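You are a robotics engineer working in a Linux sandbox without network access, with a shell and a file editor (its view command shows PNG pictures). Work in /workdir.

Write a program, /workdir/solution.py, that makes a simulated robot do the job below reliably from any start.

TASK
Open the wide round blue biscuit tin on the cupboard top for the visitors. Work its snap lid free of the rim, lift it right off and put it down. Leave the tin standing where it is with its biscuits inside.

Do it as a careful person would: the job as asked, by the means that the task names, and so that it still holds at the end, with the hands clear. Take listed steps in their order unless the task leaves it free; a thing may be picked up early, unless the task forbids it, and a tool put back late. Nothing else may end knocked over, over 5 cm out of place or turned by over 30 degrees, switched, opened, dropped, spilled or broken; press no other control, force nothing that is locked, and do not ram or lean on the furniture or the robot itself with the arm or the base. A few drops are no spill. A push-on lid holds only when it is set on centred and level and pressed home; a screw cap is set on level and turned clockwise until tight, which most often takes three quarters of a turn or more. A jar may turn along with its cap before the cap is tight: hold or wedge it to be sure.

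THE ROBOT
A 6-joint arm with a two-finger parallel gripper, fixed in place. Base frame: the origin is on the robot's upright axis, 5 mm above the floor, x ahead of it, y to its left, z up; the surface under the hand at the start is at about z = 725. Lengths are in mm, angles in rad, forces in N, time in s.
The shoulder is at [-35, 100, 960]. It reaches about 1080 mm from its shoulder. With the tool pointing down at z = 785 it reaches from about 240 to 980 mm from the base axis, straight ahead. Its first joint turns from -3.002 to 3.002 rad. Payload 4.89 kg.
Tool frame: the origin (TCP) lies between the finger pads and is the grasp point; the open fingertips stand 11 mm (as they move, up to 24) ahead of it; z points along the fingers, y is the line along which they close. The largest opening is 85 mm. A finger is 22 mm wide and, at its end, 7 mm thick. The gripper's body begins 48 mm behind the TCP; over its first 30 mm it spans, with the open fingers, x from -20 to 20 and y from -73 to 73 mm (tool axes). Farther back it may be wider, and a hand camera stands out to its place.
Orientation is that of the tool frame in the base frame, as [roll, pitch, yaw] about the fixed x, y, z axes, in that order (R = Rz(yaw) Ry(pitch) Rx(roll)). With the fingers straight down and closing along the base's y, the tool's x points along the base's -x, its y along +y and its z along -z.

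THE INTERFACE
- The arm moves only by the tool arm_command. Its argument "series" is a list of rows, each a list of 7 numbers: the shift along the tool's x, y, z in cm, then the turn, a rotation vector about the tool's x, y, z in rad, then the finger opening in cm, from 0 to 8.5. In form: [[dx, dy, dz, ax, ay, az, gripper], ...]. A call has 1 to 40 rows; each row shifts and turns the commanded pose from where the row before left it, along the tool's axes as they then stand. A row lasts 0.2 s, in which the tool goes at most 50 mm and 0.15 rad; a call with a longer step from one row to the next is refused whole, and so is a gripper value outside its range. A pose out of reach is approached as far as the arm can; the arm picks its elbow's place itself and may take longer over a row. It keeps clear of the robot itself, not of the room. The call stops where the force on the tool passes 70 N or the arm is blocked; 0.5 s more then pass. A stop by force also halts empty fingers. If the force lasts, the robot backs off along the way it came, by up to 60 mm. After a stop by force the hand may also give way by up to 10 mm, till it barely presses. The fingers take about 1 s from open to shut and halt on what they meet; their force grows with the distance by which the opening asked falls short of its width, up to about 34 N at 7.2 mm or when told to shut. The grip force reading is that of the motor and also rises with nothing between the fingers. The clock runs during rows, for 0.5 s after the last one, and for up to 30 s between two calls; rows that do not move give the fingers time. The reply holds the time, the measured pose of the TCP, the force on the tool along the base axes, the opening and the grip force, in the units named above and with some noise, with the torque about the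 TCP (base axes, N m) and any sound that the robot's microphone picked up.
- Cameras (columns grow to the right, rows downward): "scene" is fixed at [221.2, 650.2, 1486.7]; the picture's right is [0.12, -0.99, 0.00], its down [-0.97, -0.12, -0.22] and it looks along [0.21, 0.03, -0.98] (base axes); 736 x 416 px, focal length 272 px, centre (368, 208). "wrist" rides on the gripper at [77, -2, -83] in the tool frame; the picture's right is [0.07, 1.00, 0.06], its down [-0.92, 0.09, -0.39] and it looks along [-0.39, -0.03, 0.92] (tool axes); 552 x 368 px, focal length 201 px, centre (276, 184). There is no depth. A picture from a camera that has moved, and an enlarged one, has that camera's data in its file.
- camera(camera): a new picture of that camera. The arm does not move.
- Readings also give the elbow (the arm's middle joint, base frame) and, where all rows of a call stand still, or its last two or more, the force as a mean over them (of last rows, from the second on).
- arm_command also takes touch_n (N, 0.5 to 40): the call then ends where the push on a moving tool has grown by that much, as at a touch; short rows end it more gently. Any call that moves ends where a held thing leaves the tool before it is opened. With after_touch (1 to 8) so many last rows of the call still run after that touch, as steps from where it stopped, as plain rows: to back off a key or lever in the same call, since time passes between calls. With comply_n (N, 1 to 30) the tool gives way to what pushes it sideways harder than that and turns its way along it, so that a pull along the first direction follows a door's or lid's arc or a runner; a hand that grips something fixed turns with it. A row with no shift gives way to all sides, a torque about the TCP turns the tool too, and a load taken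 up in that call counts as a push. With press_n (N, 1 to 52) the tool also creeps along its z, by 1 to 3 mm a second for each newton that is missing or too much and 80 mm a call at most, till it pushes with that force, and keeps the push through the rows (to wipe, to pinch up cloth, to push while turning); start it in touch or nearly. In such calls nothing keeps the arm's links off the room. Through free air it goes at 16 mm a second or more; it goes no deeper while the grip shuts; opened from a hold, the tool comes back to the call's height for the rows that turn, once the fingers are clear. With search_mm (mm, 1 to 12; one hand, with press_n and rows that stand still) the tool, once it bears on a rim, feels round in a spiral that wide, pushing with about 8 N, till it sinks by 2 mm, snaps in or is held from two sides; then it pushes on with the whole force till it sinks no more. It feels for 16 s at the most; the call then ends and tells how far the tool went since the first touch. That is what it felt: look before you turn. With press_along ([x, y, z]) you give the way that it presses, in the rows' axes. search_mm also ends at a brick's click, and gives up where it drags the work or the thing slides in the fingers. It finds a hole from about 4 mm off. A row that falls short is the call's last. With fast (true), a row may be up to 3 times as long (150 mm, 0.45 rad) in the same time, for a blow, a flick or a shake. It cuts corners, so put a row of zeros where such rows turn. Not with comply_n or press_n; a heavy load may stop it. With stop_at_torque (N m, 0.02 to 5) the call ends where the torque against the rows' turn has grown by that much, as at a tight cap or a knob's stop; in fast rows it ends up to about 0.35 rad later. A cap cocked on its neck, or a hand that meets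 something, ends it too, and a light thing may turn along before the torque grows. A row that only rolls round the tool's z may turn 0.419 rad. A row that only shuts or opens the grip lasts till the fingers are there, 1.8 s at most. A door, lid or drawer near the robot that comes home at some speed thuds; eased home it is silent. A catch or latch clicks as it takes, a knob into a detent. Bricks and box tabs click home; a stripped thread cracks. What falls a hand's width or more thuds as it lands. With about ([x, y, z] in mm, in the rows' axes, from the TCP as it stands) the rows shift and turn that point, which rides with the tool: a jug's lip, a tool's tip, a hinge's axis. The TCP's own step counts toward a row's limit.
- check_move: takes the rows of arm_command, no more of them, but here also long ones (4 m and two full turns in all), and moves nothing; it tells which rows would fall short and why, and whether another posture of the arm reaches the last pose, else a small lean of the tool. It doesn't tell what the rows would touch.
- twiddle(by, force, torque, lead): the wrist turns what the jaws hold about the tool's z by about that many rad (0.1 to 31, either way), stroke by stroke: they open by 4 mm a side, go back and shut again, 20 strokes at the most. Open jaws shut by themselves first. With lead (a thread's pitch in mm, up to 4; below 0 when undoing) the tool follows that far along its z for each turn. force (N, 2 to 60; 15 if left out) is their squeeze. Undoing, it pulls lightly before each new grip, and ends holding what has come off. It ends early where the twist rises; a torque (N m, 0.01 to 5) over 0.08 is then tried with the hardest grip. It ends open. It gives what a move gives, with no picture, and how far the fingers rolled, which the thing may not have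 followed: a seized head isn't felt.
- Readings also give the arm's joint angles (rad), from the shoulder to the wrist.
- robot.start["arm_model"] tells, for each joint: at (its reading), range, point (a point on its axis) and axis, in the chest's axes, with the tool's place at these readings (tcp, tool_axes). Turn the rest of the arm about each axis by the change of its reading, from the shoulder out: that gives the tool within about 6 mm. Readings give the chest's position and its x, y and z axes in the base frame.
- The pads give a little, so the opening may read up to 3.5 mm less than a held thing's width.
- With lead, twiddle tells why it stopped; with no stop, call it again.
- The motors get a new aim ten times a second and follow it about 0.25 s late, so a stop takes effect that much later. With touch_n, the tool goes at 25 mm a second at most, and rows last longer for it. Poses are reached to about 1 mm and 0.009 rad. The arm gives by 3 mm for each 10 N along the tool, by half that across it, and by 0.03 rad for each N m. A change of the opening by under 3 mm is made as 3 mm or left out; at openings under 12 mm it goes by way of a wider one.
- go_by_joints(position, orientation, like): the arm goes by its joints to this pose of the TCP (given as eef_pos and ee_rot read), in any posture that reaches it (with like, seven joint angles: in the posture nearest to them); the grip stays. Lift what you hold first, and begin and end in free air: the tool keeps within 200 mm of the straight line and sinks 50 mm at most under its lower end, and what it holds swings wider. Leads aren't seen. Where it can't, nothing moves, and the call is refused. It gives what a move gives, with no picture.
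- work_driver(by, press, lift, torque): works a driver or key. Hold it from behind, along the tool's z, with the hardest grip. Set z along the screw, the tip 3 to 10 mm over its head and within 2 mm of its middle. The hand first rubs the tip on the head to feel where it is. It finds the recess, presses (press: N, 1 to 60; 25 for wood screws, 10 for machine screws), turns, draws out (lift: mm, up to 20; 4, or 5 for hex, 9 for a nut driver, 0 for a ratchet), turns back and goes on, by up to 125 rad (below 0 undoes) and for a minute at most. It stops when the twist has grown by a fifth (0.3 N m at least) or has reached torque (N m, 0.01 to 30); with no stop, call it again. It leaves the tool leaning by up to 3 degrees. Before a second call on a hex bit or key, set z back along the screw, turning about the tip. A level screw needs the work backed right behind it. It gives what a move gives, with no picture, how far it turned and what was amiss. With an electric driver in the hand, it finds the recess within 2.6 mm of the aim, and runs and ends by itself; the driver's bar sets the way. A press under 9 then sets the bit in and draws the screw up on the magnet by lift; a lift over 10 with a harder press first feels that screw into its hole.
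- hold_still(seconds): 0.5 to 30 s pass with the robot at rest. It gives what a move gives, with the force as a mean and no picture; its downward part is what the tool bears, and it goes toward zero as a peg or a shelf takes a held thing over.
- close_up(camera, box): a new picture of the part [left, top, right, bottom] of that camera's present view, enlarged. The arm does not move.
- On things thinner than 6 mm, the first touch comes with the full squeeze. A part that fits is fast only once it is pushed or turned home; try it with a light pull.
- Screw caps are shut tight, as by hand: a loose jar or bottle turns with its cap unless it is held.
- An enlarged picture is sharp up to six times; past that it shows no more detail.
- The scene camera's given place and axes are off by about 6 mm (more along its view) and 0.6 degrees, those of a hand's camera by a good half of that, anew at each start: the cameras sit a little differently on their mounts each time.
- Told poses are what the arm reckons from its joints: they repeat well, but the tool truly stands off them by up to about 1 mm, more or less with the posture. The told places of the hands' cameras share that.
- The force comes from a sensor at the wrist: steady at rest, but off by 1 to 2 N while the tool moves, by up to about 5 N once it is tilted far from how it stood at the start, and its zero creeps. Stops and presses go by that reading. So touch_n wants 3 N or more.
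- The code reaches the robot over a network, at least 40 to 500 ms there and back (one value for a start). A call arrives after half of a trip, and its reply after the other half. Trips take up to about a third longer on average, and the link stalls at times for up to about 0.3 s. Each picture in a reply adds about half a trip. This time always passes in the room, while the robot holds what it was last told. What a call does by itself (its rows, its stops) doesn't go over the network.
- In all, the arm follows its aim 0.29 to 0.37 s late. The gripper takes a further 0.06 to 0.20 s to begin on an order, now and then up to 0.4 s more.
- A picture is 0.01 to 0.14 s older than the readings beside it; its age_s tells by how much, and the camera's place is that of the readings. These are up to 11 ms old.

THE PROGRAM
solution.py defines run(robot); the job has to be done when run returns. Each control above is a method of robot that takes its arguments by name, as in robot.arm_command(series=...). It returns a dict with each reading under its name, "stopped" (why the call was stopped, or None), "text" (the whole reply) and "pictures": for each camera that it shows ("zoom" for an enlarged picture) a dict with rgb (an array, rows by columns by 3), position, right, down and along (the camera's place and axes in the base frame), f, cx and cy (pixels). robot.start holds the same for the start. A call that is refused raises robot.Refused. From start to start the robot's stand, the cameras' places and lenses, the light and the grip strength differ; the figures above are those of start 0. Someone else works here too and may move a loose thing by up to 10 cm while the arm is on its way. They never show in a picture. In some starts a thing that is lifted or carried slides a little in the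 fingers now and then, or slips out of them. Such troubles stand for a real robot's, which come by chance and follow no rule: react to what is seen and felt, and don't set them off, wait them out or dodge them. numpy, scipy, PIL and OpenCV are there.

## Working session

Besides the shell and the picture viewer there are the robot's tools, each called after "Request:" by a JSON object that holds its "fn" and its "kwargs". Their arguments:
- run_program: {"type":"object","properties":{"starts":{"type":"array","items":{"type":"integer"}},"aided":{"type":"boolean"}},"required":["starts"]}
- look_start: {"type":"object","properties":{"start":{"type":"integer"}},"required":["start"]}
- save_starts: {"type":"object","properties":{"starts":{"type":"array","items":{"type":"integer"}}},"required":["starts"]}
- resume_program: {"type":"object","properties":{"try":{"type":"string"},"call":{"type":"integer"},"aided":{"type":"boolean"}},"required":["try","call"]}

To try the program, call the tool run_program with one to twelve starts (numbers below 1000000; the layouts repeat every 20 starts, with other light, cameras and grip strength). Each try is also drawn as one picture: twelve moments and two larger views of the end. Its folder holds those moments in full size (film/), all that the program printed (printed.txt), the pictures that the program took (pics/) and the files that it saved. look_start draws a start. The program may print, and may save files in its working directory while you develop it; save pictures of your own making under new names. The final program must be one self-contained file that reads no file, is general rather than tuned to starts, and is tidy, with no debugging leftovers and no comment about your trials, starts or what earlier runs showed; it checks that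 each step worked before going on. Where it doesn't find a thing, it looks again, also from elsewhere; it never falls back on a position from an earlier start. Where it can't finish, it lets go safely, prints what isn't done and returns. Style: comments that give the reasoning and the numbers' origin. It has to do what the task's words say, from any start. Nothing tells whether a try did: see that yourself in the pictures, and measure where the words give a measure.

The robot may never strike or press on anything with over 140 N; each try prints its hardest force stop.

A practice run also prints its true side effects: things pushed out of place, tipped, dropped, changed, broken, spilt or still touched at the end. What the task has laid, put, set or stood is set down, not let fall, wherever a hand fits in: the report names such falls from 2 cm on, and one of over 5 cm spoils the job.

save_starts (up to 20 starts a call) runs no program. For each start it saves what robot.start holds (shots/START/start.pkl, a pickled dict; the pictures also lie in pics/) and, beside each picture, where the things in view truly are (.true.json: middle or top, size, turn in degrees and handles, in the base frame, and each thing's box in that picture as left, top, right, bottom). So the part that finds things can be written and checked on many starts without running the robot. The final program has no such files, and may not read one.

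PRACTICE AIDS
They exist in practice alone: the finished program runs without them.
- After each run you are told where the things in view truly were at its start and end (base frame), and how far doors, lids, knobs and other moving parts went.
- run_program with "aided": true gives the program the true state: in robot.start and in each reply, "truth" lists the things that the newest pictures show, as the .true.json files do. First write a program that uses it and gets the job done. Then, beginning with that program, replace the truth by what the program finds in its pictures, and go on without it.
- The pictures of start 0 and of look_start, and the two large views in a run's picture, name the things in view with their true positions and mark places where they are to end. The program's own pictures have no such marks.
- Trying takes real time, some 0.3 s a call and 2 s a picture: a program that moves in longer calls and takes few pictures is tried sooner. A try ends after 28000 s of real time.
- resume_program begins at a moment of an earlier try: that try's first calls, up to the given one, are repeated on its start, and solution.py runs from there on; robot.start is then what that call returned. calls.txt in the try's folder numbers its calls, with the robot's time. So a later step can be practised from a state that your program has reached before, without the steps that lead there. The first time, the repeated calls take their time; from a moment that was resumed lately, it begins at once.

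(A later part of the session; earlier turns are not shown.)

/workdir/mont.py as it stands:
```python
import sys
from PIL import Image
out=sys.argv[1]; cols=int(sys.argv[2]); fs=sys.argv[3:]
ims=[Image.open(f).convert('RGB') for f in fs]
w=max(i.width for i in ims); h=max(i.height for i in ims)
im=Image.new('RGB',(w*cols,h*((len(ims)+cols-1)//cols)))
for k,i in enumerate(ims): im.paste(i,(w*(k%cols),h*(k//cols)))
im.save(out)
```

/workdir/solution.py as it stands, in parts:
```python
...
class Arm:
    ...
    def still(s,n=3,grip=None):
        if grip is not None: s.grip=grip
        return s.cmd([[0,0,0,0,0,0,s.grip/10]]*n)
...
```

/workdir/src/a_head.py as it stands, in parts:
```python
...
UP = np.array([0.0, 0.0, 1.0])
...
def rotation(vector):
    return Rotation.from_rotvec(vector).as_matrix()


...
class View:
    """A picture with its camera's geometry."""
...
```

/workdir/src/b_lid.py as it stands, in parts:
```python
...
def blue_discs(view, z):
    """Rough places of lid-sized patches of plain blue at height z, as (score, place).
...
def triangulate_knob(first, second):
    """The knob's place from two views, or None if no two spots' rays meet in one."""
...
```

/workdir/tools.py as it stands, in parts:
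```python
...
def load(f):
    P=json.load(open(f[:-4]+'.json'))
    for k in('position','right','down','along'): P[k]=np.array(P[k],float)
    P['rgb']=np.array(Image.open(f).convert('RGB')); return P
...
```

```bash
cd /workdir; cat > src/d_arm.py <<'E'
# ------------------------------------------------------------------- the arm

def pointing_down(yaw=0.0):
    """Tool axes with the fingers down; at yaw 0 the camera is on the robot's side."""
    return rotation(yaw * UP) @ np.diag([-1.0, 1.0, -1.0])


class Arm:
    """Straight moves in the base frame, and the newest readings."""

    def __init__(self, robot):
        self.robot = robot
        self.reply = robot.start
        self.asked_opening = 85.0

    @property
    def place(self):
        return np.array(self.reply["eef_pos"], float)

    @property
    def axes(self):
        return Rotation.from_euler("xyz", self.reply["ee_rot"]).as_matrix()

    @property
    def opening(self):
        return self.reply["opening"]

    def send(self, steps, **options):
        """Run rows of (shift in mm, turn); True if nothing stopped them."""
        rows = [[float(v) for v in (*np.divide(shift, 10), *turn, self.asked_opening / 10)]
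                for shift, turn in steps]
        for first in range(0, len(rows), 40):
            self.reply = self.robot.arm_command(series=rows[first:first + 40], **options)
            if self.reply["stopped"]:
                return False
        return True

    def move(self, place, axes=None, speed=220.0, touch=None):
        """Go straight to a pose at up to speed (mm/s); True if nothing stopped the move.

        Quick moves ease in and out, so that a held lid is not jerked. Two rows of rest
        follow, as the arm lags and pictures and readings want it still.
        """
        start = self.axes
        shift = np.asarray(place, float) - self.place
        turn = Rotation.from_matrix(start.T @ (start if axes is None else axes)).as_rotvec()
        rows = max(np.linalg.norm(shift) / (0.2 * speed), np.linalg.norm(turn) / 0.14, 1)
        if speed > 30:
            done = (1 - np.cos(np.linspace(0, np.pi, int(np.ceil(rows * np.pi / 2)) + 1))) / 2
        else:
            done = np.linspace(0, 1, int(np.ceil(rows)) + 1)
        steps = [((start @ rotation(a * turn)).T @ shift * (b - a), turn * (b - a))
                 for a, b in zip(done, done[1:])]
        return self.send(steps + [REST] * 2, **({"touch_n": touch} if touch else {}))

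    def set_fingers(self, opening):
        self.asked_opening = opening
        self.send([REST] * 2)

    def force(self):
        """The force on the tool at rest, as a mean; it is good to about 0.2 N."""
        self.reply = self.robot.hold_still(seconds=0.8)
        return np.array(self.reply["contact_force"], float)


REST = (np.zeros(3), np.zeros(3))


E
cat > e4.py <<'E'
import pickle
def truth(rep,name):
    for t in rep.get('truth',[]) or []:
        if t['name']==name and (t.get('size',[999])[0]>100): return t
def run(robot):
    a=Arm(robot); log={}
    def shot(tag,cam='wrist'):
        r=robot.camera(camera=cam); log[tag]=r; 
        pickle.dump(log,open('log.pkl','wb'))
        return r
    def note(tag): log[tag]=a.reply
    log['start']=robot.start
    def view(tag): return View(shot(tag)['pictures']['wrist'],a.axes)
    c=blue_discs(View(robot.start['pictures']['scene']),812)[0][1]
    H=1080; D=pointing_down()
    a.move([*a.place[:2],H],D)
    a.move([c[0]-20,c[1]+60,H],D); v1=view('h1')
    a.move([c[0]-20,c[1]-60,H],D); v2=view('h2')
    tw=np.array(truth(log['h2'],'tea towel')['centre'])
    yaw=np.radians(truth(robot.start,'biscuit tin')['yaw']+90)
    a.move([*tw[:2],H],D); view('s1')
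    q=tw[:2]+rotation(yaw*UP)[:2,:2]@[175,-55]
    a.move([*q,H],D); view('s2')
    k=triangulate_knob(v1,v2)
    if k is None: print('no knob'); k=c
    a.move([k[0],k[1],H],D); v3=view('h3')
    k=np.array(truth(log['h3'],'lid')['handles'][0])
    for i,y in enumerate((1.0,-1.0,0)):
        a.move(k+[0,0,95],pointing_down(y)); view('l%d'%i)
    k=np.array(truth(log['l2'],'lid')['handles'][0])
    a.asked_opening=40
    a.move(k+[0,0,40],D); view('l3')
    a.move(k+[0,0,20],D,speed=25,touch=4)
    a.force(); note('f0')
    a.move(k+[0,0,0],D,speed=5,touch=3); note('touch')
    a.force(); note('f1')
    a.move(a.place+[0,0,3.5],speed=10); note('back')
    a.force(); note('f2')
    a.set_fingers(26); a.set_fingers(0); note('shut')
    a.force(); note('f3'); view('g0')
    a.move(a.place+[0,0,6],speed=5); note('pull')
    a.force(); note('f4')
    a.move(a.place+[0,0,24],speed=20); note('pull2')
    a.force(); note('f5'); view('g1')
    ok=a.move(a.place+[0,0,150],speed=120); note('lift'); view('g2')
    if ok: ok=a.move([*q,a.place[2]],speed=150); note('carry'); view('g3')
    if ok: ok=a.move([*q,k[2]-100+43+45],speed=120); note('lower'); view('g4')
    if ok:
        a.force(); note('f6')
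        a.move([*q,k[2]-100+43-5],speed=10,touch=6); note('set'); a.force(); note('f7'); view('g5')
    a.set_fingers(45); view('g6')
    a.move([*a.place[:2],H]); view('end')
E
cat src/a_head.py src/b_lid.py src/d_arm.py e4.py > solution.py
```

```text
(no output)
```

Request:
{"fn": "run_program", "kwargs": {"starts": [2,3,4,6,7,8,9,10,11,12,13,14], "aided": true}}

```text
start 2: the program crashed; ended at 9 s after 5 calls; force stops 0; side effects: none; picture: runs/005_start2/film.png
truly, at the start (base frame, mm): biscuit tin middle [521.0, 636.0, 771.0], turned -88.0 degrees; lid middle [547.0, 362.0, 939.0], turned -128.0 degrees; lid middle [595.0, 495.0, 939.0], turned -70.0 degrees; paper cup middle [431.0, 484.0, 785.0], turned 28.0 degrees; paper cup middle [323.0, 528.0, 785.0], turned 171.0 degrees; water bottle middle [547.0, 362.0, 835.0], turned -128.0 degrees; water bottle middle [595.0, 495.0, 835.0], turned -70.0 degrees; lid middle [521.0, 636.0, 817.0], turned -88.0 degrees; paper cup middle [344.0, 669.0, 785.0], turned -37.0 degrees; tea towel middle [376.0, 252.0, 732.0], its own corners [[205.0, 360.0, 726.0], [207.0, 355.0, 729.0], [213.0, 356.0, 733.0], [218.0, 357.0, 735.0]], 27% lying open
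truly, at the end (base frame, mm): lid middle [595.0, 495.0, 939.0], turned -70.0 degrees; lid middle [547.0, 362.0, 939.0], turned -128.0 degrees; lid middle [521.0, 636.0, 817.0], turned -88.0 degrees; water bottle middle [595.0, 495.0, 835.0], turned -70.0 degrees; paper cup middle [431.0, 484.0, 785.0], turned 28.0 degrees; water bottle middle [547.0, 362.0, 835.0], turned -128.0 degrees; paper cup middle [344.0, 669.0, 785.0], turned -37.0 degrees; paper cup middle [323.0, 528.0, 785.0], turned 171.0 degrees; lid middle [554.0, 828.0, 836.0], turned -88.0 degrees; tea tin middle [554.0, 828.0, 785.0], turned -88.0 degrees; teaspoon middle [363.0, 853.0, 736.0], turned -22.0 degrees
Traceback (most recent call last):
  File "solution.py", line 399, in run
    tw=np.array(truth(log['h2'],'tea towel')['centre'])
                ~~~~~~~~~~~~~~~~~~~~~~~~~~~~^^^^^^^^^^
TypeError: 'NoneType' object is not subscriptable

start 3: the program crashed; ended at 12 s after 5 calls; force stops 0; side effects: none; picture: runs/005_start3/film.png
truly, at the start (base frame, mm): biscuit tin middle [603.0, 606.0, 781.0], turned -95.0 degrees; lid middle [594.0, 331.0, 948.0], turned -135.0 degrees; water bottle middle [594.0, 331.0, 845.0], turned -135.0 degrees; lid middle [673.0, 410.0, 948.0], turned -119.0 degrees
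truly, at the end (base frame, mm): biscuit tin middle [603.0, 606.0, 781.0], turned -95.0 degrees; lid middle [673.0, 410.0, 948.0], turned -119.0 degrees; lid middle [594.0, 331.0, 948.0], turned -135.0 degrees; lid middle [603.0, 606.0, 826.0], turned -95.0 degrees; water bottle middle [673.0, 410.0, 845.0], turned -119.0 degrees; paper cup middle [494.0, 428.0, 795.0], turned 16.0 degrees; paper cup middle [429.0, 595.0, 795.0], turned -100.0 degrees; water bottle middle [594.0, 331.0, 845.0], turned -135.0 degrees; lid middle [660.0, 792.0, 846.0], turned -95.0 degrees; tea tin middle [660.0, 792.0, 795.0], turned -95.0 degrees; paper cup middle [364.0, 726.0, 795.0], turned -56.0 degrees
Traceback (most recent call last):
  File "solution.py", line 399, in run
    tw=np.array(truth(log['h2'],'tea towel')['centre'])
                ~~~~~~~~~~~~~~~~~~~~~~~~~~~~^^^^^^^^^^
TypeError: 'NoneType' object is not subscriptable

start 4: the program crashed; ended at 10 s after 5 calls; force stops 0; side effects: none; picture: runs/005_start4/film.png
truly, at the start (base frame, mm): biscuit tin middle [489.0, 672.0, 766.0], turned -84.0 degrees; paper cup middle [284.0, 709.0, 780.0], turned 9.0 degrees; paper cup middle [331.0, 599.0, 780.0], turned -136.0 degrees; paper cup middle [354.0, 472.0, 780.0], turned 78.0 degrees; teaspoon middle [309.0, 809.0, 731.0], turned -24.0 degrees
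truly, at the end (base frame, mm): lid middle [569.0, 534.0, 934.0], turned -45.0 degrees; lid middle [534.0, 401.0, 934.0], turned -124.0 degrees; lid middle [489.0, 672.0, 812.0], turned -84.0 degrees; water bottle middle [569.0, 534.0, 830.0], turned -45.0 degrees; paper cup middle [331.0, 599.0, 780.0], turned -136.0 degrees; water bottle middle [534.0, 401.0, 830.0], turned -124.0 degrees; paper cup middle [354.0, 472.0, 780.0], turned 78.0 degrees; lid middle [509.0, 866.0, 831.0], turned -84.0 degrees; paper cup middle [284.0, 709.0, 780.0], turned 9.0 degrees; tea tin middle [509.0, 866.0, 780.0], turned -84.0 degrees; teaspoon middle [309.0, 809.0, 731.0], turned -24.0 degrees
Traceback (most recent call last):
  File "solution.py", line 399, in run
    tw=np.array(truth(log['h2'],'tea towel')['centre'])
                ~~~~~~~~~~~~~~~~~~~~~~~~~~~~^^^^^^^^^^
TypeError: 'NoneType' object is not subscriptable

start 6: the program crashed; ended at 9 s after 5 calls; force stops 0; side effects: none; picture: runs/005_start6/film.png
truly, at the start (base frame, mm): biscuit tin middle [490.0, 682.0, 774.0], turned -86.0 degrees; paper cup middle [276.0, 597.0, 788.0], turned -123.0 degrees; paper cup middle [285.0, 767.0, 788.0], turned -70.0 degrees; paper cup middle [404.0, 483.0, 788.0], turned 59.0 degrees; lid middle [555.0, 538.0, 941.0], turned -2.0 degrees; lid middle [490.0, 682.0, 819.0], turned -86.0 degrees; lid middle [526.0, 409.0, 941.0], turned -126.0 degrees; water bottle middle [555.0, 538.0, 838.0], turned -2.0 degrees; water bottle middle [526.0, 409.0, 838.0], turned -126.0 degrees; tea towel middle [359.0, 293.0, 734.0], its own corners [[184.0, 394.0, 729.0], [186.0, 389.0, 731.0], [193.0, 391.0, 736.0], [198.0, 391.0, 737.0]], 27% lying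 open
truly, at the end (base frame, mm): biscuit tin middle [490.0, 682.0, 774.0], turned -86.0 degrees; lid middle [555.0, 538.0, 941.0], turned -2.0 degrees; lid middle [526.0, 409.0, 941.0], turned -126.0 degrees; lid middle [490.0, 682.0, 819.0], turned -86.0 degrees; water bottle middle [555.0, 538.0, 838.0], turned -2.0 degrees; paper cup middle [404.0, 483.0, 788.0], turned 59.0 degrees; water bottle middle [526.0, 409.0, 838.0], turned -126.0 degrees; paper cup middle [276.0, 597.0, 788.0], turned -123.0 degrees; lid middle [515.0, 874.0, 839.0], turned -86.0 degrees; paper cup middle [285.0, 767.0, 788.0], turned -70.0 degrees; tea tin middle [515.0, 874.0, 788.0], turned -86.0 degrees
Traceback (most recent call last):
  File "solution.py", line 399, in run
    tw=np.array(truth(log['h2'],'tea towel')['centre'])
                ~~~~~~~~~~~~~~~~~~~~~~~~~~~~^^^^^^^^^^
TypeError: 'NoneType' object is not subscriptable

start 7: the program crashed; ended at 7 s after 5 calls; force stops 0; side effects: none; picture: runs/005_start7/film.png
truly, at the start (base frame, mm): biscuit tin middle [572.0, 724.0, 776.0], turned -89.0 degrees; paper cup middle [365.0, 611.0, 790.0], turned -166.0 degrees; paper cup middle [310.0, 748.0, 790.0], turned -94.0 degrees; tea towel middle [422.0, 342.0, 736.0], its own corners [[252.0, 451.0, 731.0], [254.0, 447.0, 734.0], [260.0, 448.0, 738.0], [265.0, 448.0, 740.0]], 27% lying open; paper cup middle [488.0, 544.0, 790.0], turned -35.0 degrees
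truly, at the end (base frame, mm): biscuit tin middle [572.0, 724.0, 776.0], turned -89.0 degrees; lid middle [644.0, 575.0, 944.0], turned -79.0 degrees; lid middle [594.0, 449.0, 944.0], turned -128.0 degrees; lid middle [572.0, 724.0, 822.0], turned -89.0 degrees; water bottle middle [644.0, 575.0, 840.0], turned -79.0 degrees; paper cup middle [488.0, 544.0, 790.0], turned -35.0 degrees; water bottle middle [594.0, 449.0, 840.0], turned -128.0 degrees; paper cup middle [365.0, 611.0, 790.0], turned -166.0 degrees; lid middle [607.0, 915.0, 841.0], turned -89.0 degrees; paper cup middle [310.0, 748.0, 790.0], turned -94.0 degrees; tea tin middle [607.0, 915.0, 790.0], turned -89.0 degrees; teaspoon middle [413.0, 903.0, 741.0], turned -27.0 degrees
Traceback (most recent call last):
  File "solution.py", line 399, in run
    tw=np.array(truth(log['h2'],'tea towel')['centre'])
                ~~~~~~~~~~~~~~~~~~~~~~~~~~~~^^^^^^^^^^
TypeError: 'NoneType' object is not subscriptable

start 8: the program crashed; ended at 7 s after 5 calls; force stops 0; side effects: none; picture: runs/005_start8/film.png
truly, at the start (base frame, mm): biscuit tin middle [501.0, 707.0, 780.0], turned -85.0 degrees; paper cup middle [327.0, 596.0, 794.0], turned -172.0 degrees; paper cup middle [237.0, 742.0, 794.0], turned -65.0 degrees; paper cup middle [420.0, 522.0, 794.0], turned -2.0 degrees
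truly, at the end (base frame, mm): biscuit tin middle [501.0, 707.0, 780.0], turned -85.0 degrees; lid middle [583.0, 564.0, 948.0], turned -37.0 degrees; lid middle [539.0, 434.0, 948.0], turned -125.0 degrees; lid middle [501.0, 707.0, 826.0], turned -85.0 degrees; water bottle middle [583.0, 564.0, 844.0], turned -37.0 degrees; paper cup middle [420.0, 522.0, 794.0], turned -2.0 degrees; paper cup middle [327.0, 596.0, 794.0], turned -172.0 degrees; water bottle middle [539.0, 434.0, 844.0], turned -125.0 degrees; lid middle [526.0, 899.0, 845.0], turned -85.0 degrees; paper cup middle [237.0, 742.0, 794.0], turned -65.0 degrees; tea tin middle [526.0, 899.0, 794.0], turned -85.0 degrees
Traceback (most recent call last):
  File "solution.py", line 399, in run
    tw=np.array(truth(log['h2'],'tea towel')['centre'])
                ~~~~~~~~~~~~~~~~~~~~~~~~~~~~^^^^^^^^^^
TypeError: 'NoneType' object is not subscriptable

start 9: the program crashed; ended at 9 s after 5 calls; force stops 0; side effects: none; picture: runs/005_start9/film.png
truly, at the start (base frame, mm): biscuit tin middle [620.0, 645.0, 776.0], turned -95.0 degrees; lid middle [610.0, 370.0, 943.0], turned -135.0 degrees; water bottle middle [610.0, 370.0, 840.0], turned -135.0 degrees; lid middle [599.0, 458.0, 943.0], turned -60.0 degrees; tea towel middle [426.0, 283.0, 736.0], its own corners [[271.0, 412.0, 731.0], [272.0, 407.0, 733.0], [279.0, 408.0, 737.0], [283.0, 407.0, 739.0]], 27% lying open; water bottle middle [599.0, 458.0, 840.0], turned -60.0 degrees
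truly, at the end (base frame, mm): biscuit tin middle [620.0, 645.0, 776.0], turned -95.0 degrees; lid middle [599.0, 458.0, 943.0], turned -60.0 degrees; lid middle [610.0, 370.0, 943.0], turned -135.0 degrees; lid middle [620.0, 645.0, 821.0], turned -95.0 degrees; water bottle middle [599.0, 458.0, 840.0], turned -60.0 degrees; paper cup middle [504.0, 519.0, 789.0], turned -19.0 degrees; water bottle middle [610.0, 370.0, 840.0], turned -135.0 degrees; lid middle [678.0, 830.0, 840.0], turned -95.0 degrees; paper cup middle [374.0, 580.0, 789.0], turned 175.0 degrees; paper cup middle [437.0, 736.0, 789.0], turned -9.0 degrees; tea tin middle [678.0, 830.0, 790.0], turned -95.0 degrees
Traceback (most recent call last):
  File "solution.py", line 399, in run
    tw=np.array(truth(log['h2'],'tea towel')['centre'])
                ~~~~~~~~~~~~~~~~~~~~~~~~~~~~^^^^^^^^^^
TypeError: 'NoneType' object is not subscriptable

start 10: the program crashed; ended at 10 s after 5 calls; force stops 0; side effects: none; picture: runs/005_start10/film.png
truly, at the start (base frame, mm): biscuit tin middle [582.0, 632.0, 768.0], turned -90.0 degrees; paper cup middle [345.0, 577.0, 782.0], turned -156.0 degrees
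truly, at the end (base frame, mm): biscuit tin middle [582.0, 632.0, 768.0], turned -90.0 degrees; lid middle [661.0, 489.0, 936.0], turned -21.0 degrees; lid middle [596.0, 357.0, 936.0], turned -130.0 degrees; lid middle [582.0, 632.0, 814.0], turned -90.0 degrees; water bottle middle [661.0, 489.0, 832.0], turned -21.0 degrees; paper cup middle [466.0, 457.0, 782.0], turned 22.0 degrees; water bottle middle [596.0, 357.0, 832.0], turned -130.0 degrees; lid middle [622.0, 822.0, 833.0], turned -90.0 degrees; paper cup middle [391.0, 680.0, 782.0], turned -21.0 degrees; paper cup middle [345.0, 577.0, 782.0], turned -156.0 degrees; tea tin middle [622.0, 822.0, 782.0], turned -90.0 degrees; teaspoon middle [443.0, 818.0, 733.0], turned 28.0 degrees
Traceback (most recent call last):
  File "solution.py", line 399, in run
    tw=np.array(truth(log['h2'],'tea towel')['centre'])
                ~~~~~~~~~~~~~~~~~~~~~~~~~~~~^^^^^^^^^^
TypeError: 'NoneType' object is not subscriptable

start 11: the program crashed; ended at 10 s after 5 calls; force stops 0; side effects: none; picture: runs/005_start11/film.png
truly, at the start (base frame, mm): biscuit tin middle [504.0, 678.0, 767.0], turned -85.0 degrees; paper cup middle [284.0, 572.0, 781.0], turned -95.0 degrees; paper cup middle [323.0, 716.0, 781.0], turned -60.0 degrees
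truly, at the end (base frame, mm): biscuit tin middle [504.0, 678.0, 767.0], turned -85.0 degrees; lid middle [543.0, 406.0, 935.0], turned -125.0 degrees; lid middle [504.0, 678.0, 813.0], turned -85.0 degrees; paper cup middle [446.0, 516.0, 781.0], turned 18.0 degrees; water bottle middle [596.0, 482.0, 831.0], turned -7.0 degrees; water bottle middle [543.0, 406.0, 831.0], turned -125.0 degrees; paper cup middle [323.0, 716.0, 781.0], turned -60.0 degrees; paper cup middle [284.0, 572.0, 781.0], turned -95.0 degrees; lid middle [528.0, 871.0, 832.0], turned -85.0 degrees; tea tin middle [528.0, 871.0, 781.0], turned -85.0 degrees; teaspoon middle [354.0, 848.0, 732.0], turned 53.0 degrees
Traceback (most recent call last):
  File "solution.py", line 399, in run
    tw=np.array(truth(log['h2'],'tea towel')['centre'])
                ~~~~~~~~~~~~~~~~~~~~~~~~~~~~^^^^^^^^^^
TypeError: 'NoneType' object is not subscriptable

start 12: the program crashed; ended at 10 s after 5 calls; force stops 0; side effects: none; picture: runs/005_start12/film.png
truly, at the start (base frame, mm): biscuit tin middle [543.0, 661.0, 763.0], turned -89.0 degrees; lid middle [560.0, 386.0, 930.0], turned -129.0 degrees; water bottle middle [560.0, 386.0, 827.0], turned -129.0 degrees; tea towel middle [386.0, 281.0, 723.0], its own corners [[219.0, 394.0, 718.0], [220.0, 389.0, 720.0], [227.0, 390.0, 724.0], [232.0, 390.0, 726.0]], 27% lying open; lid middle [572.0, 504.0, 930.0], turned -36.0 degrees
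truly, at the end (base frame, mm): biscuit tin middle [543.0, 661.0, 763.0], turned -89.0 degrees; lid middle [572.0, 504.0, 930.0], turned -36.0 degrees; lid middle [560.0, 386.0, 930.0], turned -129.0 degrees; lid middle [543.0, 661.0, 808.0], turned -89.0 degrees; water bottle middle [572.0, 504.0, 827.0], turned -36.0 degrees; paper cup middle [379.0, 609.0, 776.0], turned 178.0 degrees; water bottle middle [560.0, 386.0, 827.0], turned -129.0 degrees; paper cup middle [374.0, 479.0, 776.0], turned 42.0 degrees; lid middle [581.0, 852.0, 827.0], turned -89.0 degrees; paper cup middle [352.0, 714.0, 776.0], turned -76.0 degrees; tea tin middle [581.0, 852.0, 777.0], turned -89.0 degrees
Traceback (most recent call last):
  File "solution.py", line 399, in run
    tw=np.array(truth(log['h2'],'tea towel')['centre'])
                ~~~~~~~~~~~~~~~~~~~~~~~~~~~~^^^^^^^^^^
TypeError: 'NoneType' object is not subscriptable

start 13: the program crashed; ended at 7 s after 5 calls; force stops 0; side effects: none; picture: runs/005_start13/film.png
truly, at the start (base frame, mm): biscuit tin middle [538.0, 704.0, 781.0], turned -88.0 degrees; lid middle [565.0, 430.0, 949.0], turned -127.0 degrees; paper cup middle [400.0, 505.0, 795.0], turned -8.0 degrees; tea towel middle [395.0, 319.0, 742.0], its own corners [[223.0, 426.0, 736.0], [225.0, 421.0, 739.0], [231.0, 423.0, 743.0], [236.0, 423.0, 745.0]], 27% lying open; water bottle middle [565.0, 430.0, 845.0], turned -127.0 degrees; lid middle [618.0, 549.0, 949.0], turned -7.0 degrees; paper cup middle [346.0, 643.0, 795.0], turned -138.0 degrees; water bottle middle [618.0, 549.0, 845.0], turned -7.0 degrees
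truly, at the end (base frame, mm): biscuit tin middle [538.0, 704.0, 781.0], turned -88.0 degrees; lid middle [618.0, 549.0, 949.0], turned -7.0 degrees; lid middle [565.0, 430.0, 949.0], turned -127.0 degrees; lid middle [538.0, 704.0, 827.0], turned -88.0 degrees; water bottle middle [618.0, 549.0, 845.0], turned -7.0 degrees; water bottle middle [565.0, 430.0, 845.0], turned -127.0 degrees; paper cup middle [346.0, 643.0, 795.0], turned -138.0 degrees; lid middle [570.0, 896.0, 846.0], turned -88.0 degrees; paper cup middle [400.0, 505.0, 795.0], turned -8.0 degrees; paper cup middle [344.0, 759.0, 795.0], turned -39.0 degrees; tea tin middle [570.0, 896.0, 795.0], turned -88.0 degrees
Traceback (most recent call last):
  File "solution.py", line 399, in run
    tw=np.array(truth(log['h2'],'tea towel')['centre'])
                ~~~~~~~~~~~~~~~~~~~~~~~~~~~~^^^^^^^^^^
TypeError: 'NoneType' object is not subscriptable

start 14: the program crashed; ended at 10 s after 5 calls; force stops 0; side effects: none; picture: runs/005_start14/film.png
truly, at the start (base frame, mm): biscuit tin middle [569.0, 624.0, 778.0], turned -90.0 degrees
truly, at the end (base frame, mm): biscuit tin middle [569.0, 624.0, 778.0], turned -90.0 degrees; lid middle [660.0, 423.0, 945.0], turned -72.0 degrees; lid middle [585.0, 349.0, 945.0], turned -130.0 degrees; lid middle [569.0, 624.0, 823.0], turned -90.0 degrees; water bottle middle [660.0, 423.0, 842.0], turned -72.0 degrees; paper cup middle [479.0, 428.0, 791.0], turned -28.0 degrees; water bottle middle [585.0, 349.0, 842.0], turned -130.0 degrees; lid middle [608.0, 814.0, 842.0], turned -90.0 degrees; paper cup middle [332.0, 564.0, 791.0], turned -118.0 degrees; paper cup middle [369.0, 707.0, 791.0], turned -94.0 degrees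; tea tin middle [608.0, 814.0, 792.0], turned -90.0 degrees
Traceback (most recent call last):
  File "solution.py", line 399, in run
    tw=np.array(truth(log['h2'],'tea towel')['centre'])
                ~~~~~~~~~~~~~~~~~~~~~~~~~~~~^^^^^^^^^^
TypeError: 'NoneType' object is not subscriptable
```

```bash
cd /workdir; python3 - <<'E'
s=open('e4.py').read()
s=s.replace("""    tw=np.array(truth(log['h2'],'tea towel')['centre'])
""","")
s=s.replace("""    a.move([*tw[:2],H],D)""","""    tw=np.array(truth(robot.start,'biscuit tin')['centre'])+rotation(yaw*UP)@[-160,-378,0]
    a.move([*tw[:2],H],D)""")
open('e4.py','w').write(s)
E
cat src/a_head.py src/b_lid.py src/d_arm.py e4.py > solution.py
```

```text
(no output)
```

Request:
{"fn": "run_program", "kwargs": {"starts": [2], "aided": true}}

```text
start 2: the program ran to its end; ended at 96 s after 48 calls; force stops 0; side effects: none; picture: runs/006_start2/film.png
truly, at the start (base frame, mm): biscuit tin middle [521.0, 636.0, 771.0], turned -88.0 degrees; lid middle [547.0, 362.0, 939.0], turned -128.0 degrees; lid middle [595.0, 495.0, 939.0], turned -70.0 degrees; paper cup middle [431.0, 484.0, 785.0], turned 28.0 degrees; paper cup middle [323.0, 528.0, 785.0], turned 171.0 degrees; water bottle middle [547.0, 362.0, 835.0], turned -128.0 degrees; water bottle middle [595.0, 495.0, 835.0], turned -70.0 degrees; lid middle [521.0, 636.0, 817.0], turned -88.0 degrees; paper cup middle [344.0, 669.0, 785.0], turned -37.0 degrees; tea towel middle [376.0, 252.0, 732.0], its own corners [[205.0, 360.0, 726.0], [207.0, 355.0, 729.0], [213.0, 356.0, 733.0], [218.0, 357.0, 735.0]], 27% lying open
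truly, at the end (base frame, mm): biscuit tin middle [521.0, 636.0, 771.0], turned -88.0 degrees; lid middle [547.0, 362.0, 939.0], turned -128.0 degrees; water bottle middle [547.0, 362.0, 835.0], turned -128.0 degrees; lid middle [595.0, 495.0, 939.0], turned -70.0 degrees; lid middle [551.0, 204.0, 750.0], turned -88.0 degrees; water bottle middle [595.0, 495.0, 835.0], turned -70.0 degrees; tea towel middle [376.0, 254.0, 732.0], its own corners [[205.0, 360.0, 726.0], [207.0, 355.0, 729.0], [213.0, 356.0, 733.0], [218.0, 357.0, 735.0]], 26% lying open; paper cup middle [431.0, 484.0, 785.0], turned 28.0 degrees
```

```bash
cd /workdir; cat > showlog.py <<'E'
import pickle,sys
for d in sys.argv[1:]:
    L=pickle.load(open(d+'/log.pkl','rb'))
    for k,l in L.items():
        if 'eef_pos' in l and not l['pictures']:
            extra=[x[:70] for x in l['text'].split('\n') if not x.startswith(('time','eef_pos','ee_rot','contact_force','torque','opening','gripper_force','joint','elbow','chest'))]
            print(k,l['time'],l['eef_pos'],'F',l['contact_force'],'o',l['opening'],l['gripper_force'],extra)
    print(L['f0'].keys(),L['pull'].keys(),L['g0'].keys())
E
python3 showlog.py runs/006_start2; python3 mont.py v.png 3 $(ls runs/006_start2/pics/*wrist.png | tail -n +2 | head -9)
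```

```text
f0 42.1 [520.9, 636.0, 848.7] F [-0.1, 0.3, 0.4] o 40.3 0.1 ['mean force: [0.08, 0.24, 0.47]']
touch 45.5 [521.0, 636.1, 839.9] F [0.6, 0.7, 0.8] o 40.3 0.1 ['stopped in row 13: the force on the tool changed by as much as was ask']
f1 47.0 [521.0, 636.1, 840.0] F [0.7, 0.6, 0.5] o 40.3 0.0 ['mean force: [0.65, 0.59, 0.53]']
back 48.8 [521.2, 635.9, 843.7] F [-0.1, 0.0, -0.1] o 40.3 0.0 ['mean force: [-0.05, -0.01, -0.2]']
f2 50.4 [521.2, 635.9, 843.7] F [-0.1, 0.1, -0.4] o 40.3 0.0 ['mean force: [-0.1, 0.04, -0.33]']
shut 53.8 [521.2, 636.2, 843.9] F [0.2, 1.8, 0.5] o 21.2 27.1 ['mean force: [0.05, 1.23, 0.27]']
f3 55.4 [521.2, 636.2, 843.9] F [0.0, 1.9, 0.7] o 21.2 27.3 ['mean force: [0.04, 1.88, 0.68]']
pull 58.4 [521.0, 636.0, 848.7] F [0.2, 0.3, -1.3] o 21.2 27.6 ['mean force: [0.34, 0.1, -1.29]', 'heard: pop']
f4 60.0 [521.0, 636.0, 848.6] F [0.4, 0.2, -1.3] o 21.2 27.8 ['mean force: [0.32, 0.14, -1.35]']
pull2 62.5 [520.8, 636.1, 873.4] F [0.4, 0.6, -1.5] o 21.2 27.8 ['mean force: [0.43, 0.42, -1.25]']
f5 64.2 [520.8, 636.1, 873.3] F [0.5, 0.5, -1.2] o 21.2 27.9 ['mean force: [0.53, 0.54, -1.34]']
lift 68.0 [520.2, 636.0, 1023.5] F [0.6, 0.0, -1.6] o 21.2 28.3 ['mean force: [0.67, 0.09, -1.65]']
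carry 74.4 [550.1, 203.5, 1023.6] F [0.1, 0.5, -0.9] o 21.2 28.4 ['mean force: [0.07, 0.45, -0.93]']
lower 79.0 [551.6, 204.0, 817.6] F [0.2, 0.4, -1.2] o 21.2 28.0 ['mean force: [0.2, 0.44, -1.17]']
f6 81.1 [551.6, 204.0, 817.7] F [0.2, 0.3, -1.5] o 21.2 27.4 ['mean force: [0.14, 0.46, -1.14]']
set 86.9 [551.4, 204.1, 776.1] F [0.6, -0.4, 0.5] o 21.2 27.7 ['stopped in row 25: the force on the tool changed by as much as was ask']
f7 88.5 [551.5, 204.1, 776.0] F [0.8, -0.5, 0.5] o 21.2 28.0 ['mean force: [0.72, -0.46, 0.56]']
dict_keys(['stopped', 'text', 'time', 'eef_pos', 'ee_rot', 'contact_force', 'mean force', 'torque', 'opening', 'gripper_force', 'joint angles', 'elbow', 'chest position', 'chest axes', 'truth', 'pictures']) dict_keys(['stopped', 'text', 'time', 'eef_pos', 'ee_rot', 'contact_force', 'mean force', 'torque', 'opening', 'gripper_force', 'joint angles', 'elbow', "joints allow a turn about the tool's z of", 'chest position', 'chest axes', 'heard', 'truth', 'pictures']) dict_keys(['stopped', 'text', 'taken', 'truth', 'pictures'])
```

View /workdir/v.png

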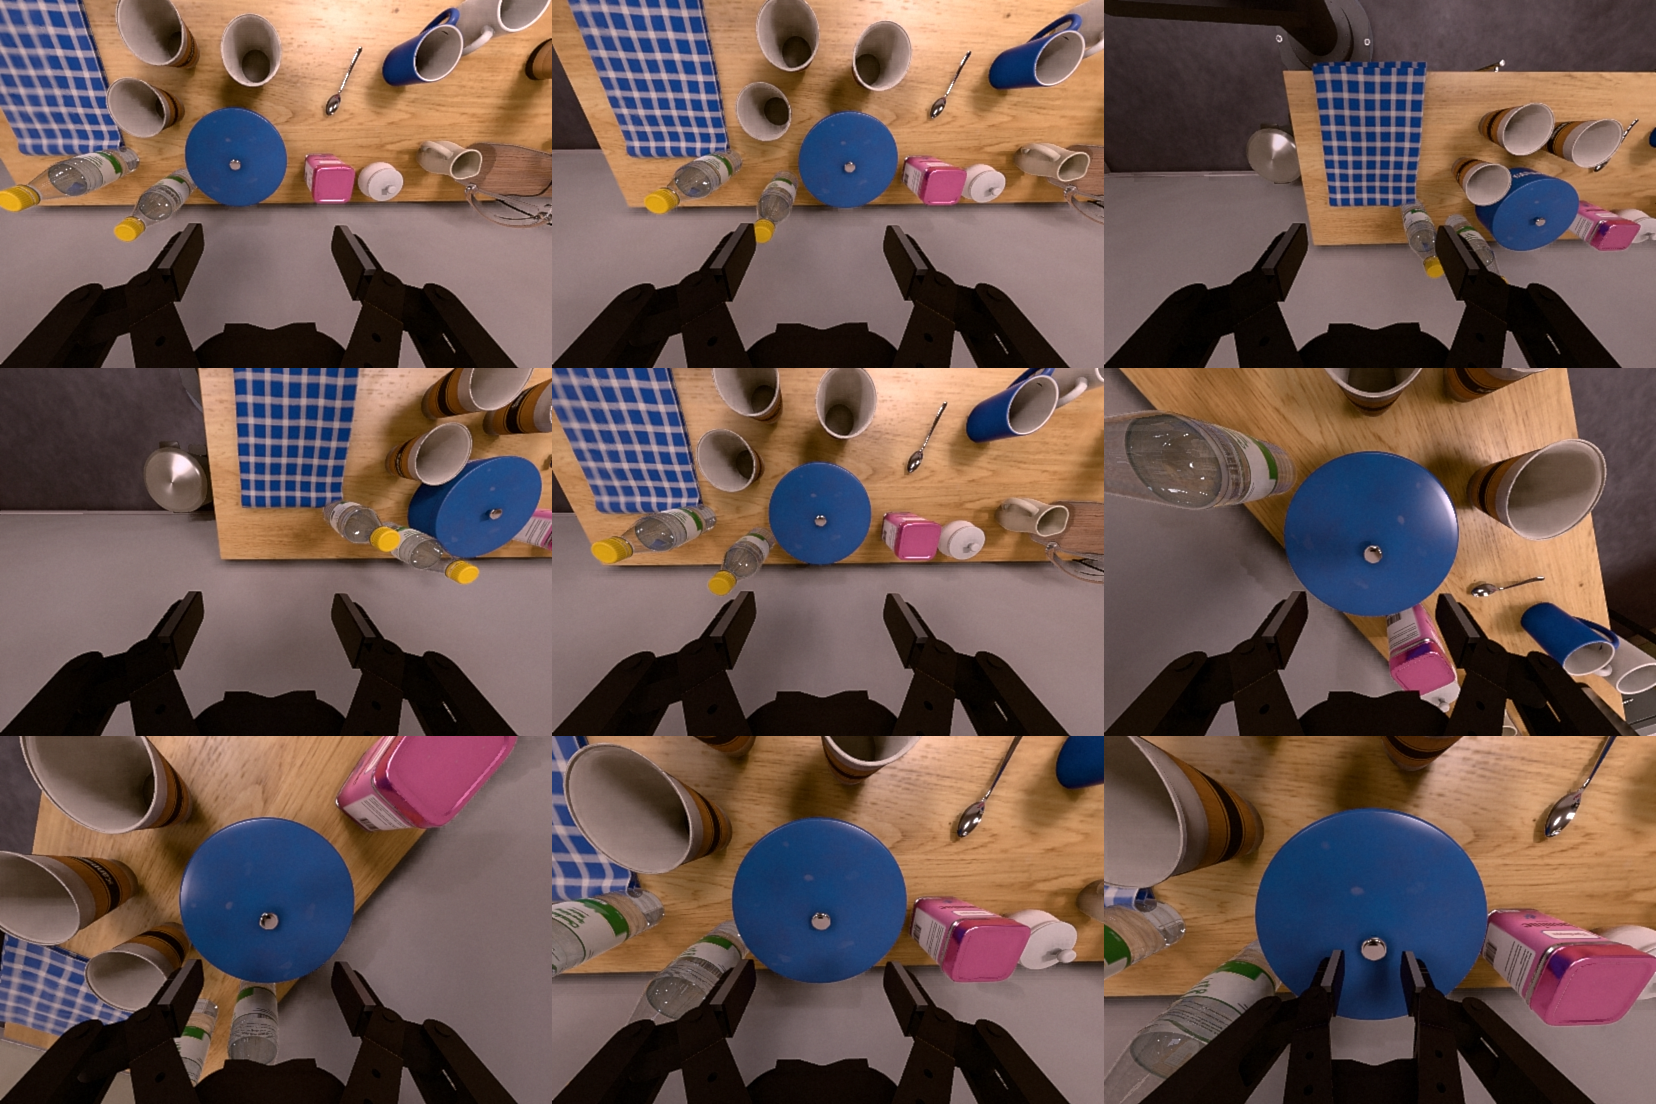

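Request:
{"fn": "run_program", "kwargs": {"starts": [3,4,6,7,8,9,10,11,12,13,14,15], "aided": true}}

```text
start 3: the program ran to its end; ended at 95 s after 48 calls; force stops 0; side effects: none; picture: runs/007_start3/film.png
truly, at the start (base frame, mm): biscuit tin middle [603.0, 606.0, 781.0], turned -95.0 degrees; lid middle [594.0, 331.0, 948.0], turned -135.0 degrees; water bottle middle [594.0, 331.0, 845.0], turned -135.0 degrees; lid middle [673.0, 410.0, 948.0], turned -119.0 degrees
truly, at the end (base frame, mm): biscuit tin middle [603.0, 605.0, 781.0], turned -95.0 degrees; lid middle [594.0, 331.0, 948.0], turned -135.0 degrees; lid middle [673.0, 410.0, 948.0], turned -119.0 degrees; water bottle middle [594.0, 331.0, 845.0], turned -135.0 degrees; lid middle [579.0, 174.0, 759.0], turned -93.0 degrees; water bottle middle [673.0, 410.0, 845.0], turned -119.0 degrees; tea towel middle [411.0, 243.0, 741.0], its own corners [[254.0, 371.0, 738.0], [256.0, 367.0, 740.0], [262.0, 367.0, 742.0], [267.0, 367.0, 745.0]], 27% lying open; paper cup middle [494.0, 428.0, 795.0], turned 16.0 degrees

start 4: the program ran to its end; ended at 95 s after 48 calls; force stops 0; side effects: none; picture: runs/007_start4/film.png
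truly, at the start (base frame, mm): biscuit tin middle [489.0, 672.0, 766.0], turned -84.0 degrees; paper cup middle [284.0, 709.0, 780.0], turned 9.0 degrees; paper cup middle [331.0, 599.0, 780.0], turned -136.0 degrees; paper cup middle [354.0, 472.0, 780.0], turned 78.0 degrees; teaspoon middle [309.0, 809.0, 731.0], turned -24.0 degrees
truly, at the end (base frame, mm): biscuit tin middle [489.0, 672.0, 766.0], turned -84.0 degrees; lid middle [534.0, 401.0, 934.0], turned -124.0 degrees; water bottle middle [534.0, 401.0, 830.0], turned -124.0 degrees; lid middle [569.0, 534.0, 934.0], turned -45.0 degrees; lid middle [550.0, 244.0, 745.0], turned -84.0 degrees; water bottle middle [569.0, 534.0, 830.0], turned -45.0 degrees; tea towel middle [371.0, 279.0, 727.0], its own corners [[193.0, 374.0, 723.0], [195.0, 370.0, 725.0], [202.0, 372.0, 728.0], [206.0, 372.0, 730.0]], 26% lying open; paper cup middle [354.0, 472.0, 780.0], turned 78.0 degrees

start 6: the program ran to its end; ended at 97 s after 48 calls; force stops 0; side effects: none; picture: runs/007_start6/film.png
truly, at the start (base frame, mm): biscuit tin middle [490.0, 682.0, 774.0], turned -86.0 degrees; paper cup middle [276.0, 597.0, 788.0], turned -123.0 degrees; paper cup middle [285.0, 767.0, 788.0], turned -70.0 degrees; paper cup middle [404.0, 483.0, 788.0], turned 59.0 degrees; lid middle [555.0, 538.0, 941.0], turned -2.0 degrees; lid middle [490.0, 682.0, 819.0], turned -86.0 degrees; lid middle [526.0, 409.0, 941.0], turned -126.0 degrees; water bottle middle [555.0, 538.0, 838.0], turned -2.0 degrees; water bottle middle [526.0, 409.0, 838.0], turned -126.0 degrees; tea towel middle [359.0, 293.0, 734.0], its own corners [[184.0, 394.0, 729.0], [186.0, 389.0, 731.0], [193.0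, 391.0, 736.0], [198.0, 391.0, 737.0]], 27% lying open
truly, at the end (base frame, mm): biscuit tin middle [490.0, 682.0, 774.0], turned -86.0 degrees; lid middle [526.0, 409.0, 941.0], turned -126.0 degrees; water bottle middle [526.0, 409.0, 838.0], turned -126.0 degrees; lid middle [555.0, 538.0, 941.0], turned -2.0 degrees; lid middle [535.0, 251.0, 752.0], turned -86.0 degrees; water bottle middle [555.0, 538.0, 838.0], turned -2.0 degrees; tea towel middle [359.0, 294.0, 734.0], its own corners [[184.0, 393.0, 729.0], [186.0, 389.0, 731.0], [193.0, 391.0, 736.0], [197.0, 391.0, 737.0]], 26% lying open; paper cup middle [404.0, 483.0, 788.0], turned 59.0 degrees

start 7: the program ran to its end; ended at 75 s after 48 calls; force stops 0; side effects: water tipped; water tipped; water was pushed out of place; water was pushed out of place; picture: runs/007_start7/film.png
truly, at the start (base frame, mm): biscuit tin middle [572.0, 724.0, 776.0], turned -89.0 degrees; paper cup middle [365.0, 611.0, 790.0], turned -166.0 degrees; paper cup middle [310.0, 748.0, 790.0], turned -94.0 degrees; tea towel middle [422.0, 342.0, 736.0], its own corners [[252.0, 451.0, 731.0], [254.0, 447.0, 734.0], [260.0, 448.0, 738.0], [265.0, 448.0, 740.0]], 27% lying open; paper cup middle [488.0, 544.0, 790.0], turned -35.0 degrees
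truly, at the end (base frame, mm): biscuit tin middle [572.0, 724.0, 776.0], turned -89.0 degrees; lid middle [591.0, 296.0, 790.0], turned -90.0 degrees; water bottle middle [616.0, 324.0, 765.0], turned -168.0 degrees; lid middle [719.0, 348.0, 766.0], turned -165.0 degrees; water bottle middle [692.0, 448.0, 766.0], turned -165.0 degrees; tea towel middle [422.0, 341.0, 738.0], its own corners [[254.0, 452.0, 734.0], [255.0, 447.0, 736.0], [262.0, 449.0, 738.0], [270.0, 449.0, 747.0]], 25% lying open; paper cup middle [488.0, 544.0, 790.0], turned -35.0 degrees

start 8: the program ran to its end; ended at 86 s after 48 calls; force stops 0; side effects: none; picture: runs/007_start8/film.png
truly, at the start (base frame, mm): biscuit tin middle [501.0, 707.0, 780.0], turned -85.0 degrees; paper cup middle [327.0, 596.0, 794.0], turned -172.0 degrees; paper cup middle [237.0, 742.0, 794.0], turned -65.0 degrees; paper cup middle [420.0, 522.0, 794.0], turned -2.0 degrees
truly, at the end (base frame, mm): biscuit tin middle [501.0, 707.0, 780.0], turned -85.0 degrees; lid middle [539.0, 434.0, 948.0], turned -125.0 degrees; water bottle middle [539.0, 434.0, 844.0], turned -125.0 degrees; lid middle [583.0, 564.0, 948.0], turned -37.0 degrees; lid middle [555.0, 277.0, 758.0], turned -86.0 degrees; water bottle middle [583.0, 564.0, 844.0], turned -37.0 degrees; tea towel middle [373.0, 317.0, 740.0], its own corners [[198.0, 417.0, 735.0], [199.0, 412.0, 737.0], [206.0, 414.0, 742.0], [211.0, 414.0, 744.0]], 26% lying open; paper cup middle [420.0, 522.0, 794.0], turned -2.0 degrees

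start 9: the program ran to its end; ended at 91 s after 48 calls; force stops 0; side effects: none; picture: runs/007_start9/film.png
truly, at the start (base frame, mm): biscuit tin middle [620.0, 645.0, 776.0], turned -95.0 degrees; lid middle [610.0, 370.0, 943.0], turned -135.0 degrees; water bottle middle [610.0, 370.0, 840.0], turned -135.0 degrees; lid middle [599.0, 458.0, 943.0], turned -60.0 degrees; tea towel middle [426.0, 283.0, 736.0], its own corners [[271.0, 412.0, 731.0], [272.0, 407.0, 733.0], [279.0, 408.0, 737.0], [283.0, 407.0, 739.0]], 27% lying open; water bottle middle [599.0, 458.0, 840.0], turned -60.0 degrees
truly, at the end (base frame, mm): biscuit tin middle [621.0, 645.0, 776.0], turned -95.0 degrees; lid middle [610.0, 370.0, 943.0], turned -135.0 degrees; lid middle [599.0, 458.0, 943.0], turned -60.0 degrees; water bottle middle [610.0, 370.0, 840.0], turned -135.0 degrees; lid middle [596.0, 213.0, 754.0], turned -95.0 degrees; water bottle middle [599.0, 458.0, 840.0], turned -60.0 degrees; tea towel middle [426.0, 284.0, 736.0], its own corners [[271.0, 412.0, 731.0], [272.0, 407.0, 734.0], [278.0, 408.0, 737.0], [283.0, 407.0, 739.0]], 26% lying open; paper cup middle [504.0, 519.0, 789.0], turned -19.0 degrees

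start 10: the program ran to its end; ended at 87 s after 48 calls; force stops 0; side effects: none; picture: runs/007_start10/film.png
truly, at the start (base frame, mm): biscuit tin middle [582.0, 632.0, 768.0], turned -90.0 degrees; paper cup middle [345.0, 577.0, 782.0], turned -156.0 degrees
truly, at the end (base frame, mm): biscuit tin middle [582.0, 632.0, 768.0], turned -90.0 degrees; lid middle [596.0, 357.0, 936.0], turned -130.0 degrees; water bottle middle [596.0, 357.0, 832.0], turned -130.0 degrees; lid middle [661.0, 489.0, 936.0], turned -21.0 degrees; lid middle [596.0, 199.0, 746.0], turned -90.0 degrees; tea towel middle [421.0, 254.0, 728.0], its own corners [[255.0, 368.0, 724.0], [256.0, 363.0, 727.0], [263.0, 365.0, 730.0], [268.0, 365.0, 732.0]], 26% lying open; water bottle middle [661.0, 489.0, 832.0], turned -21.0 degrees; paper cup middle [466.0, 457.0, 782.0], turned 22.0 degrees

start 11: the program ran to its end; ended at 94 s after 48 calls; force stops 0; side effects: none; picture: runs/007_start11/film.png
truly, at the start (base frame, mm): biscuit tin middle [504.0, 678.0, 767.0], turned -85.0 degrees; paper cup middle [284.0, 572.0, 781.0], turned -95.0 degrees; paper cup middle [323.0, 716.0, 781.0], turned -60.0 degrees
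truly, at the end (base frame, mm): biscuit tin middle [504.0, 678.0, 767.0], turned -85.0 degrees; lid middle [543.0, 406.0, 935.0], turned -125.0 degrees; lid middle [596.0, 482.0, 935.0], turned -7.0 degrees; water bottle middle [543.0, 406.0, 831.0], turned -125.0 degrees; lid middle [555.0, 250.0, 745.0], turned -89.0 degrees; water bottle middle [596.0, 482.0, 831.0], turned -7.0 degrees; tea towel middle [378.0, 291.0, 727.0], its own corners [[201.0, 387.0, 724.0], [203.0, 382.0, 726.0], [209.0, 384.0, 729.0], [214.0, 384.0, 731.0]], 26% lying open; paper cup middle [446.0, 516.0, 781.0], turned 18.0 degrees

start 12: the program ran to its end; ended at 85 s after 48 calls; force stops 0; side effects: none; picture: runs/007_start12/film.png
truly, at the start (base frame, mm): biscuit tin middle [543.0, 661.0, 763.0], turned -89.0 degrees; lid middle [560.0, 386.0, 930.0], turned -129.0 degrees; water bottle middle [560.0, 386.0, 827.0], turned -129.0 degrees; tea towel middle [386.0, 281.0, 723.0], its own corners [[219.0, 394.0, 718.0], [220.0, 389.0, 720.0], [227.0, 390.0, 724.0], [232.0, 390.0, 726.0]], 27% lying open; lid middle [572.0, 504.0, 930.0], turned -36.0 degrees
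truly, at the end (base frame, mm): biscuit tin middle [543.0, 661.0, 763.0], turned -89.0 degrees; lid middle [560.0, 386.0, 930.0], turned -129.0 degrees; lid middle [572.0, 504.0, 930.0], turned -36.0 degrees; water bottle middle [560.0, 386.0, 827.0], turned -129.0 degrees; lid middle [565.0, 229.0, 741.0], turned -88.0 degrees; water bottle middle [572.0, 504.0, 827.0], turned -36.0 degrees; tea towel middle [386.0, 282.0, 723.0], its own corners [[219.0, 394.0, 718.0], [220.0, 389.0, 720.0], [227.0, 390.0, 724.0], [232.0, 390.0, 726.0]], 26% lying open; paper cup middle [374.0, 479.0, 776.0], turned 42.0 degrees

start 13: the program ran to its end; ended at 81 s after 48 calls; force stops 0; side effects: none; picture: runs/007_start13/film.png
truly, at the start (base frame, mm): biscuit tin middle [538.0, 704.0, 781.0], turned -88.0 degrees; lid middle [565.0, 430.0, 949.0], turned -127.0 degrees; paper cup middle [400.0, 505.0, 795.0], turned -8.0 degrees; tea towel middle [395.0, 319.0, 742.0], its own corners [[223.0, 426.0, 736.0], [225.0, 421.0, 739.0], [231.0, 423.0, 743.0], [236.0, 423.0, 745.0]], 27% lying open; water bottle middle [565.0, 430.0, 845.0], turned -127.0 degrees; lid middle [618.0, 549.0, 949.0], turned -7.0 degrees; paper cup middle [346.0, 643.0, 795.0], turned -138.0 degrees; water bottle middle [618.0, 549.0, 845.0], turned -7.0 degrees
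truly, at the end (base frame, mm): biscuit tin middle [538.0, 704.0, 781.0], turned -88.0 degrees; lid middle [565.0, 430.0, 949.0], turned -127.0 degrees; water bottle middle [565.0, 430.0, 845.0], turned -127.0 degrees; lid middle [618.0, 549.0, 949.0], turned -7.0 degrees; lid middle [567.0, 272.0, 760.0], turned -88.0 degrees; water bottle middle [618.0, 549.0, 845.0], turned -7.0 degrees; tea towel middle [395.0, 319.0, 742.0], its own corners [[223.0, 426.0, 736.0], [225.0, 421.0, 739.0], [231.0, 423.0, 743.0], [236.0, 423.0, 745.0]], 27% lying open; paper cup middle [400.0, 505.0, 795.0], turned -8.0 degrees

start 14: the program ran to its end; ended at 89 s after 48 calls; force stops 0; side effects: none; picture: runs/007_start14/film.png
truly, at the start (base frame, mm): biscuit tin middle [569.0, 624.0, 778.0], turned -90.0 degrees
truly, at the end (base frame, mm): biscuit tin middle [569.0, 624.0, 778.0], turned -90.0 degrees; lid middle [585.0, 349.0, 945.0], turned -130.0 degrees; lid middle [660.0, 423.0, 945.0], turned -72.0 degrees; water bottle middle [585.0, 349.0, 842.0], turned -130.0 degrees; lid middle [585.0, 192.0, 756.0], turned -89.0 degrees; water bottle middle [660.0, 423.0, 842.0], turned -72.0 degrees; paper cup middle [479.0, 428.0, 791.0], turned -28.0 degrees; tea towel middle [410.0, 245.0, 738.0], its own corners [[243.0, 358.0, 731.0], [245.0, 354.0, 734.0], [251.0, 355.0, 739.0], [256.0, 355.0, 741.0]], 26% lying open

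start 15: the program ran to its end; ended at 82 s after 48 calls; force stops 0; side effects: none; picture: runs/007_start15/film.png
truly, at the start (base frame, mm): biscuit tin middle [587.0, 640.0, 776.0], turned -90.0 degrees; paper cup middle [340.0, 692.0, 790.0], turned -24.0 degrees; paper cup middle [418.0, 597.0, 790.0], turned -83.0 degrees; paper cup middle [435.0, 456.0, 790.0], turned 39.0 degrees; teaspoon middle [401.0, 828.0, 741.0], turned 71.0 degrees; lid middle [587.0, 640.0, 822.0], turned -90.0 degrees
truly, at the end (base frame, mm): biscuit tin middle [587.0, 640.0, 776.0], turned -90.0 degrees; lid middle [600.0, 365.0, 944.0], turned -130.0 degrees; lid middle [673.0, 444.0, 944.0], turned -61.0 degrees; water bottle middle [600.0, 365.0, 840.0], turned -130.0 degrees; lid middle [602.0, 208.0, 754.0], turned -90.0 degrees; water bottle middle [673.0, 444.0, 840.0], turned -61.0 degrees; tea towel middle [425.0, 263.0, 736.0], its own corners [[259.0, 377.0, 731.0], [260.0, 372.0, 734.0], [267.0, 374.0, 738.0], [272.0, 374.0, 740.0]], 26% lying open; paper cup middle [435.0, 456.0, 790.0], turned 39.0 degrees
```

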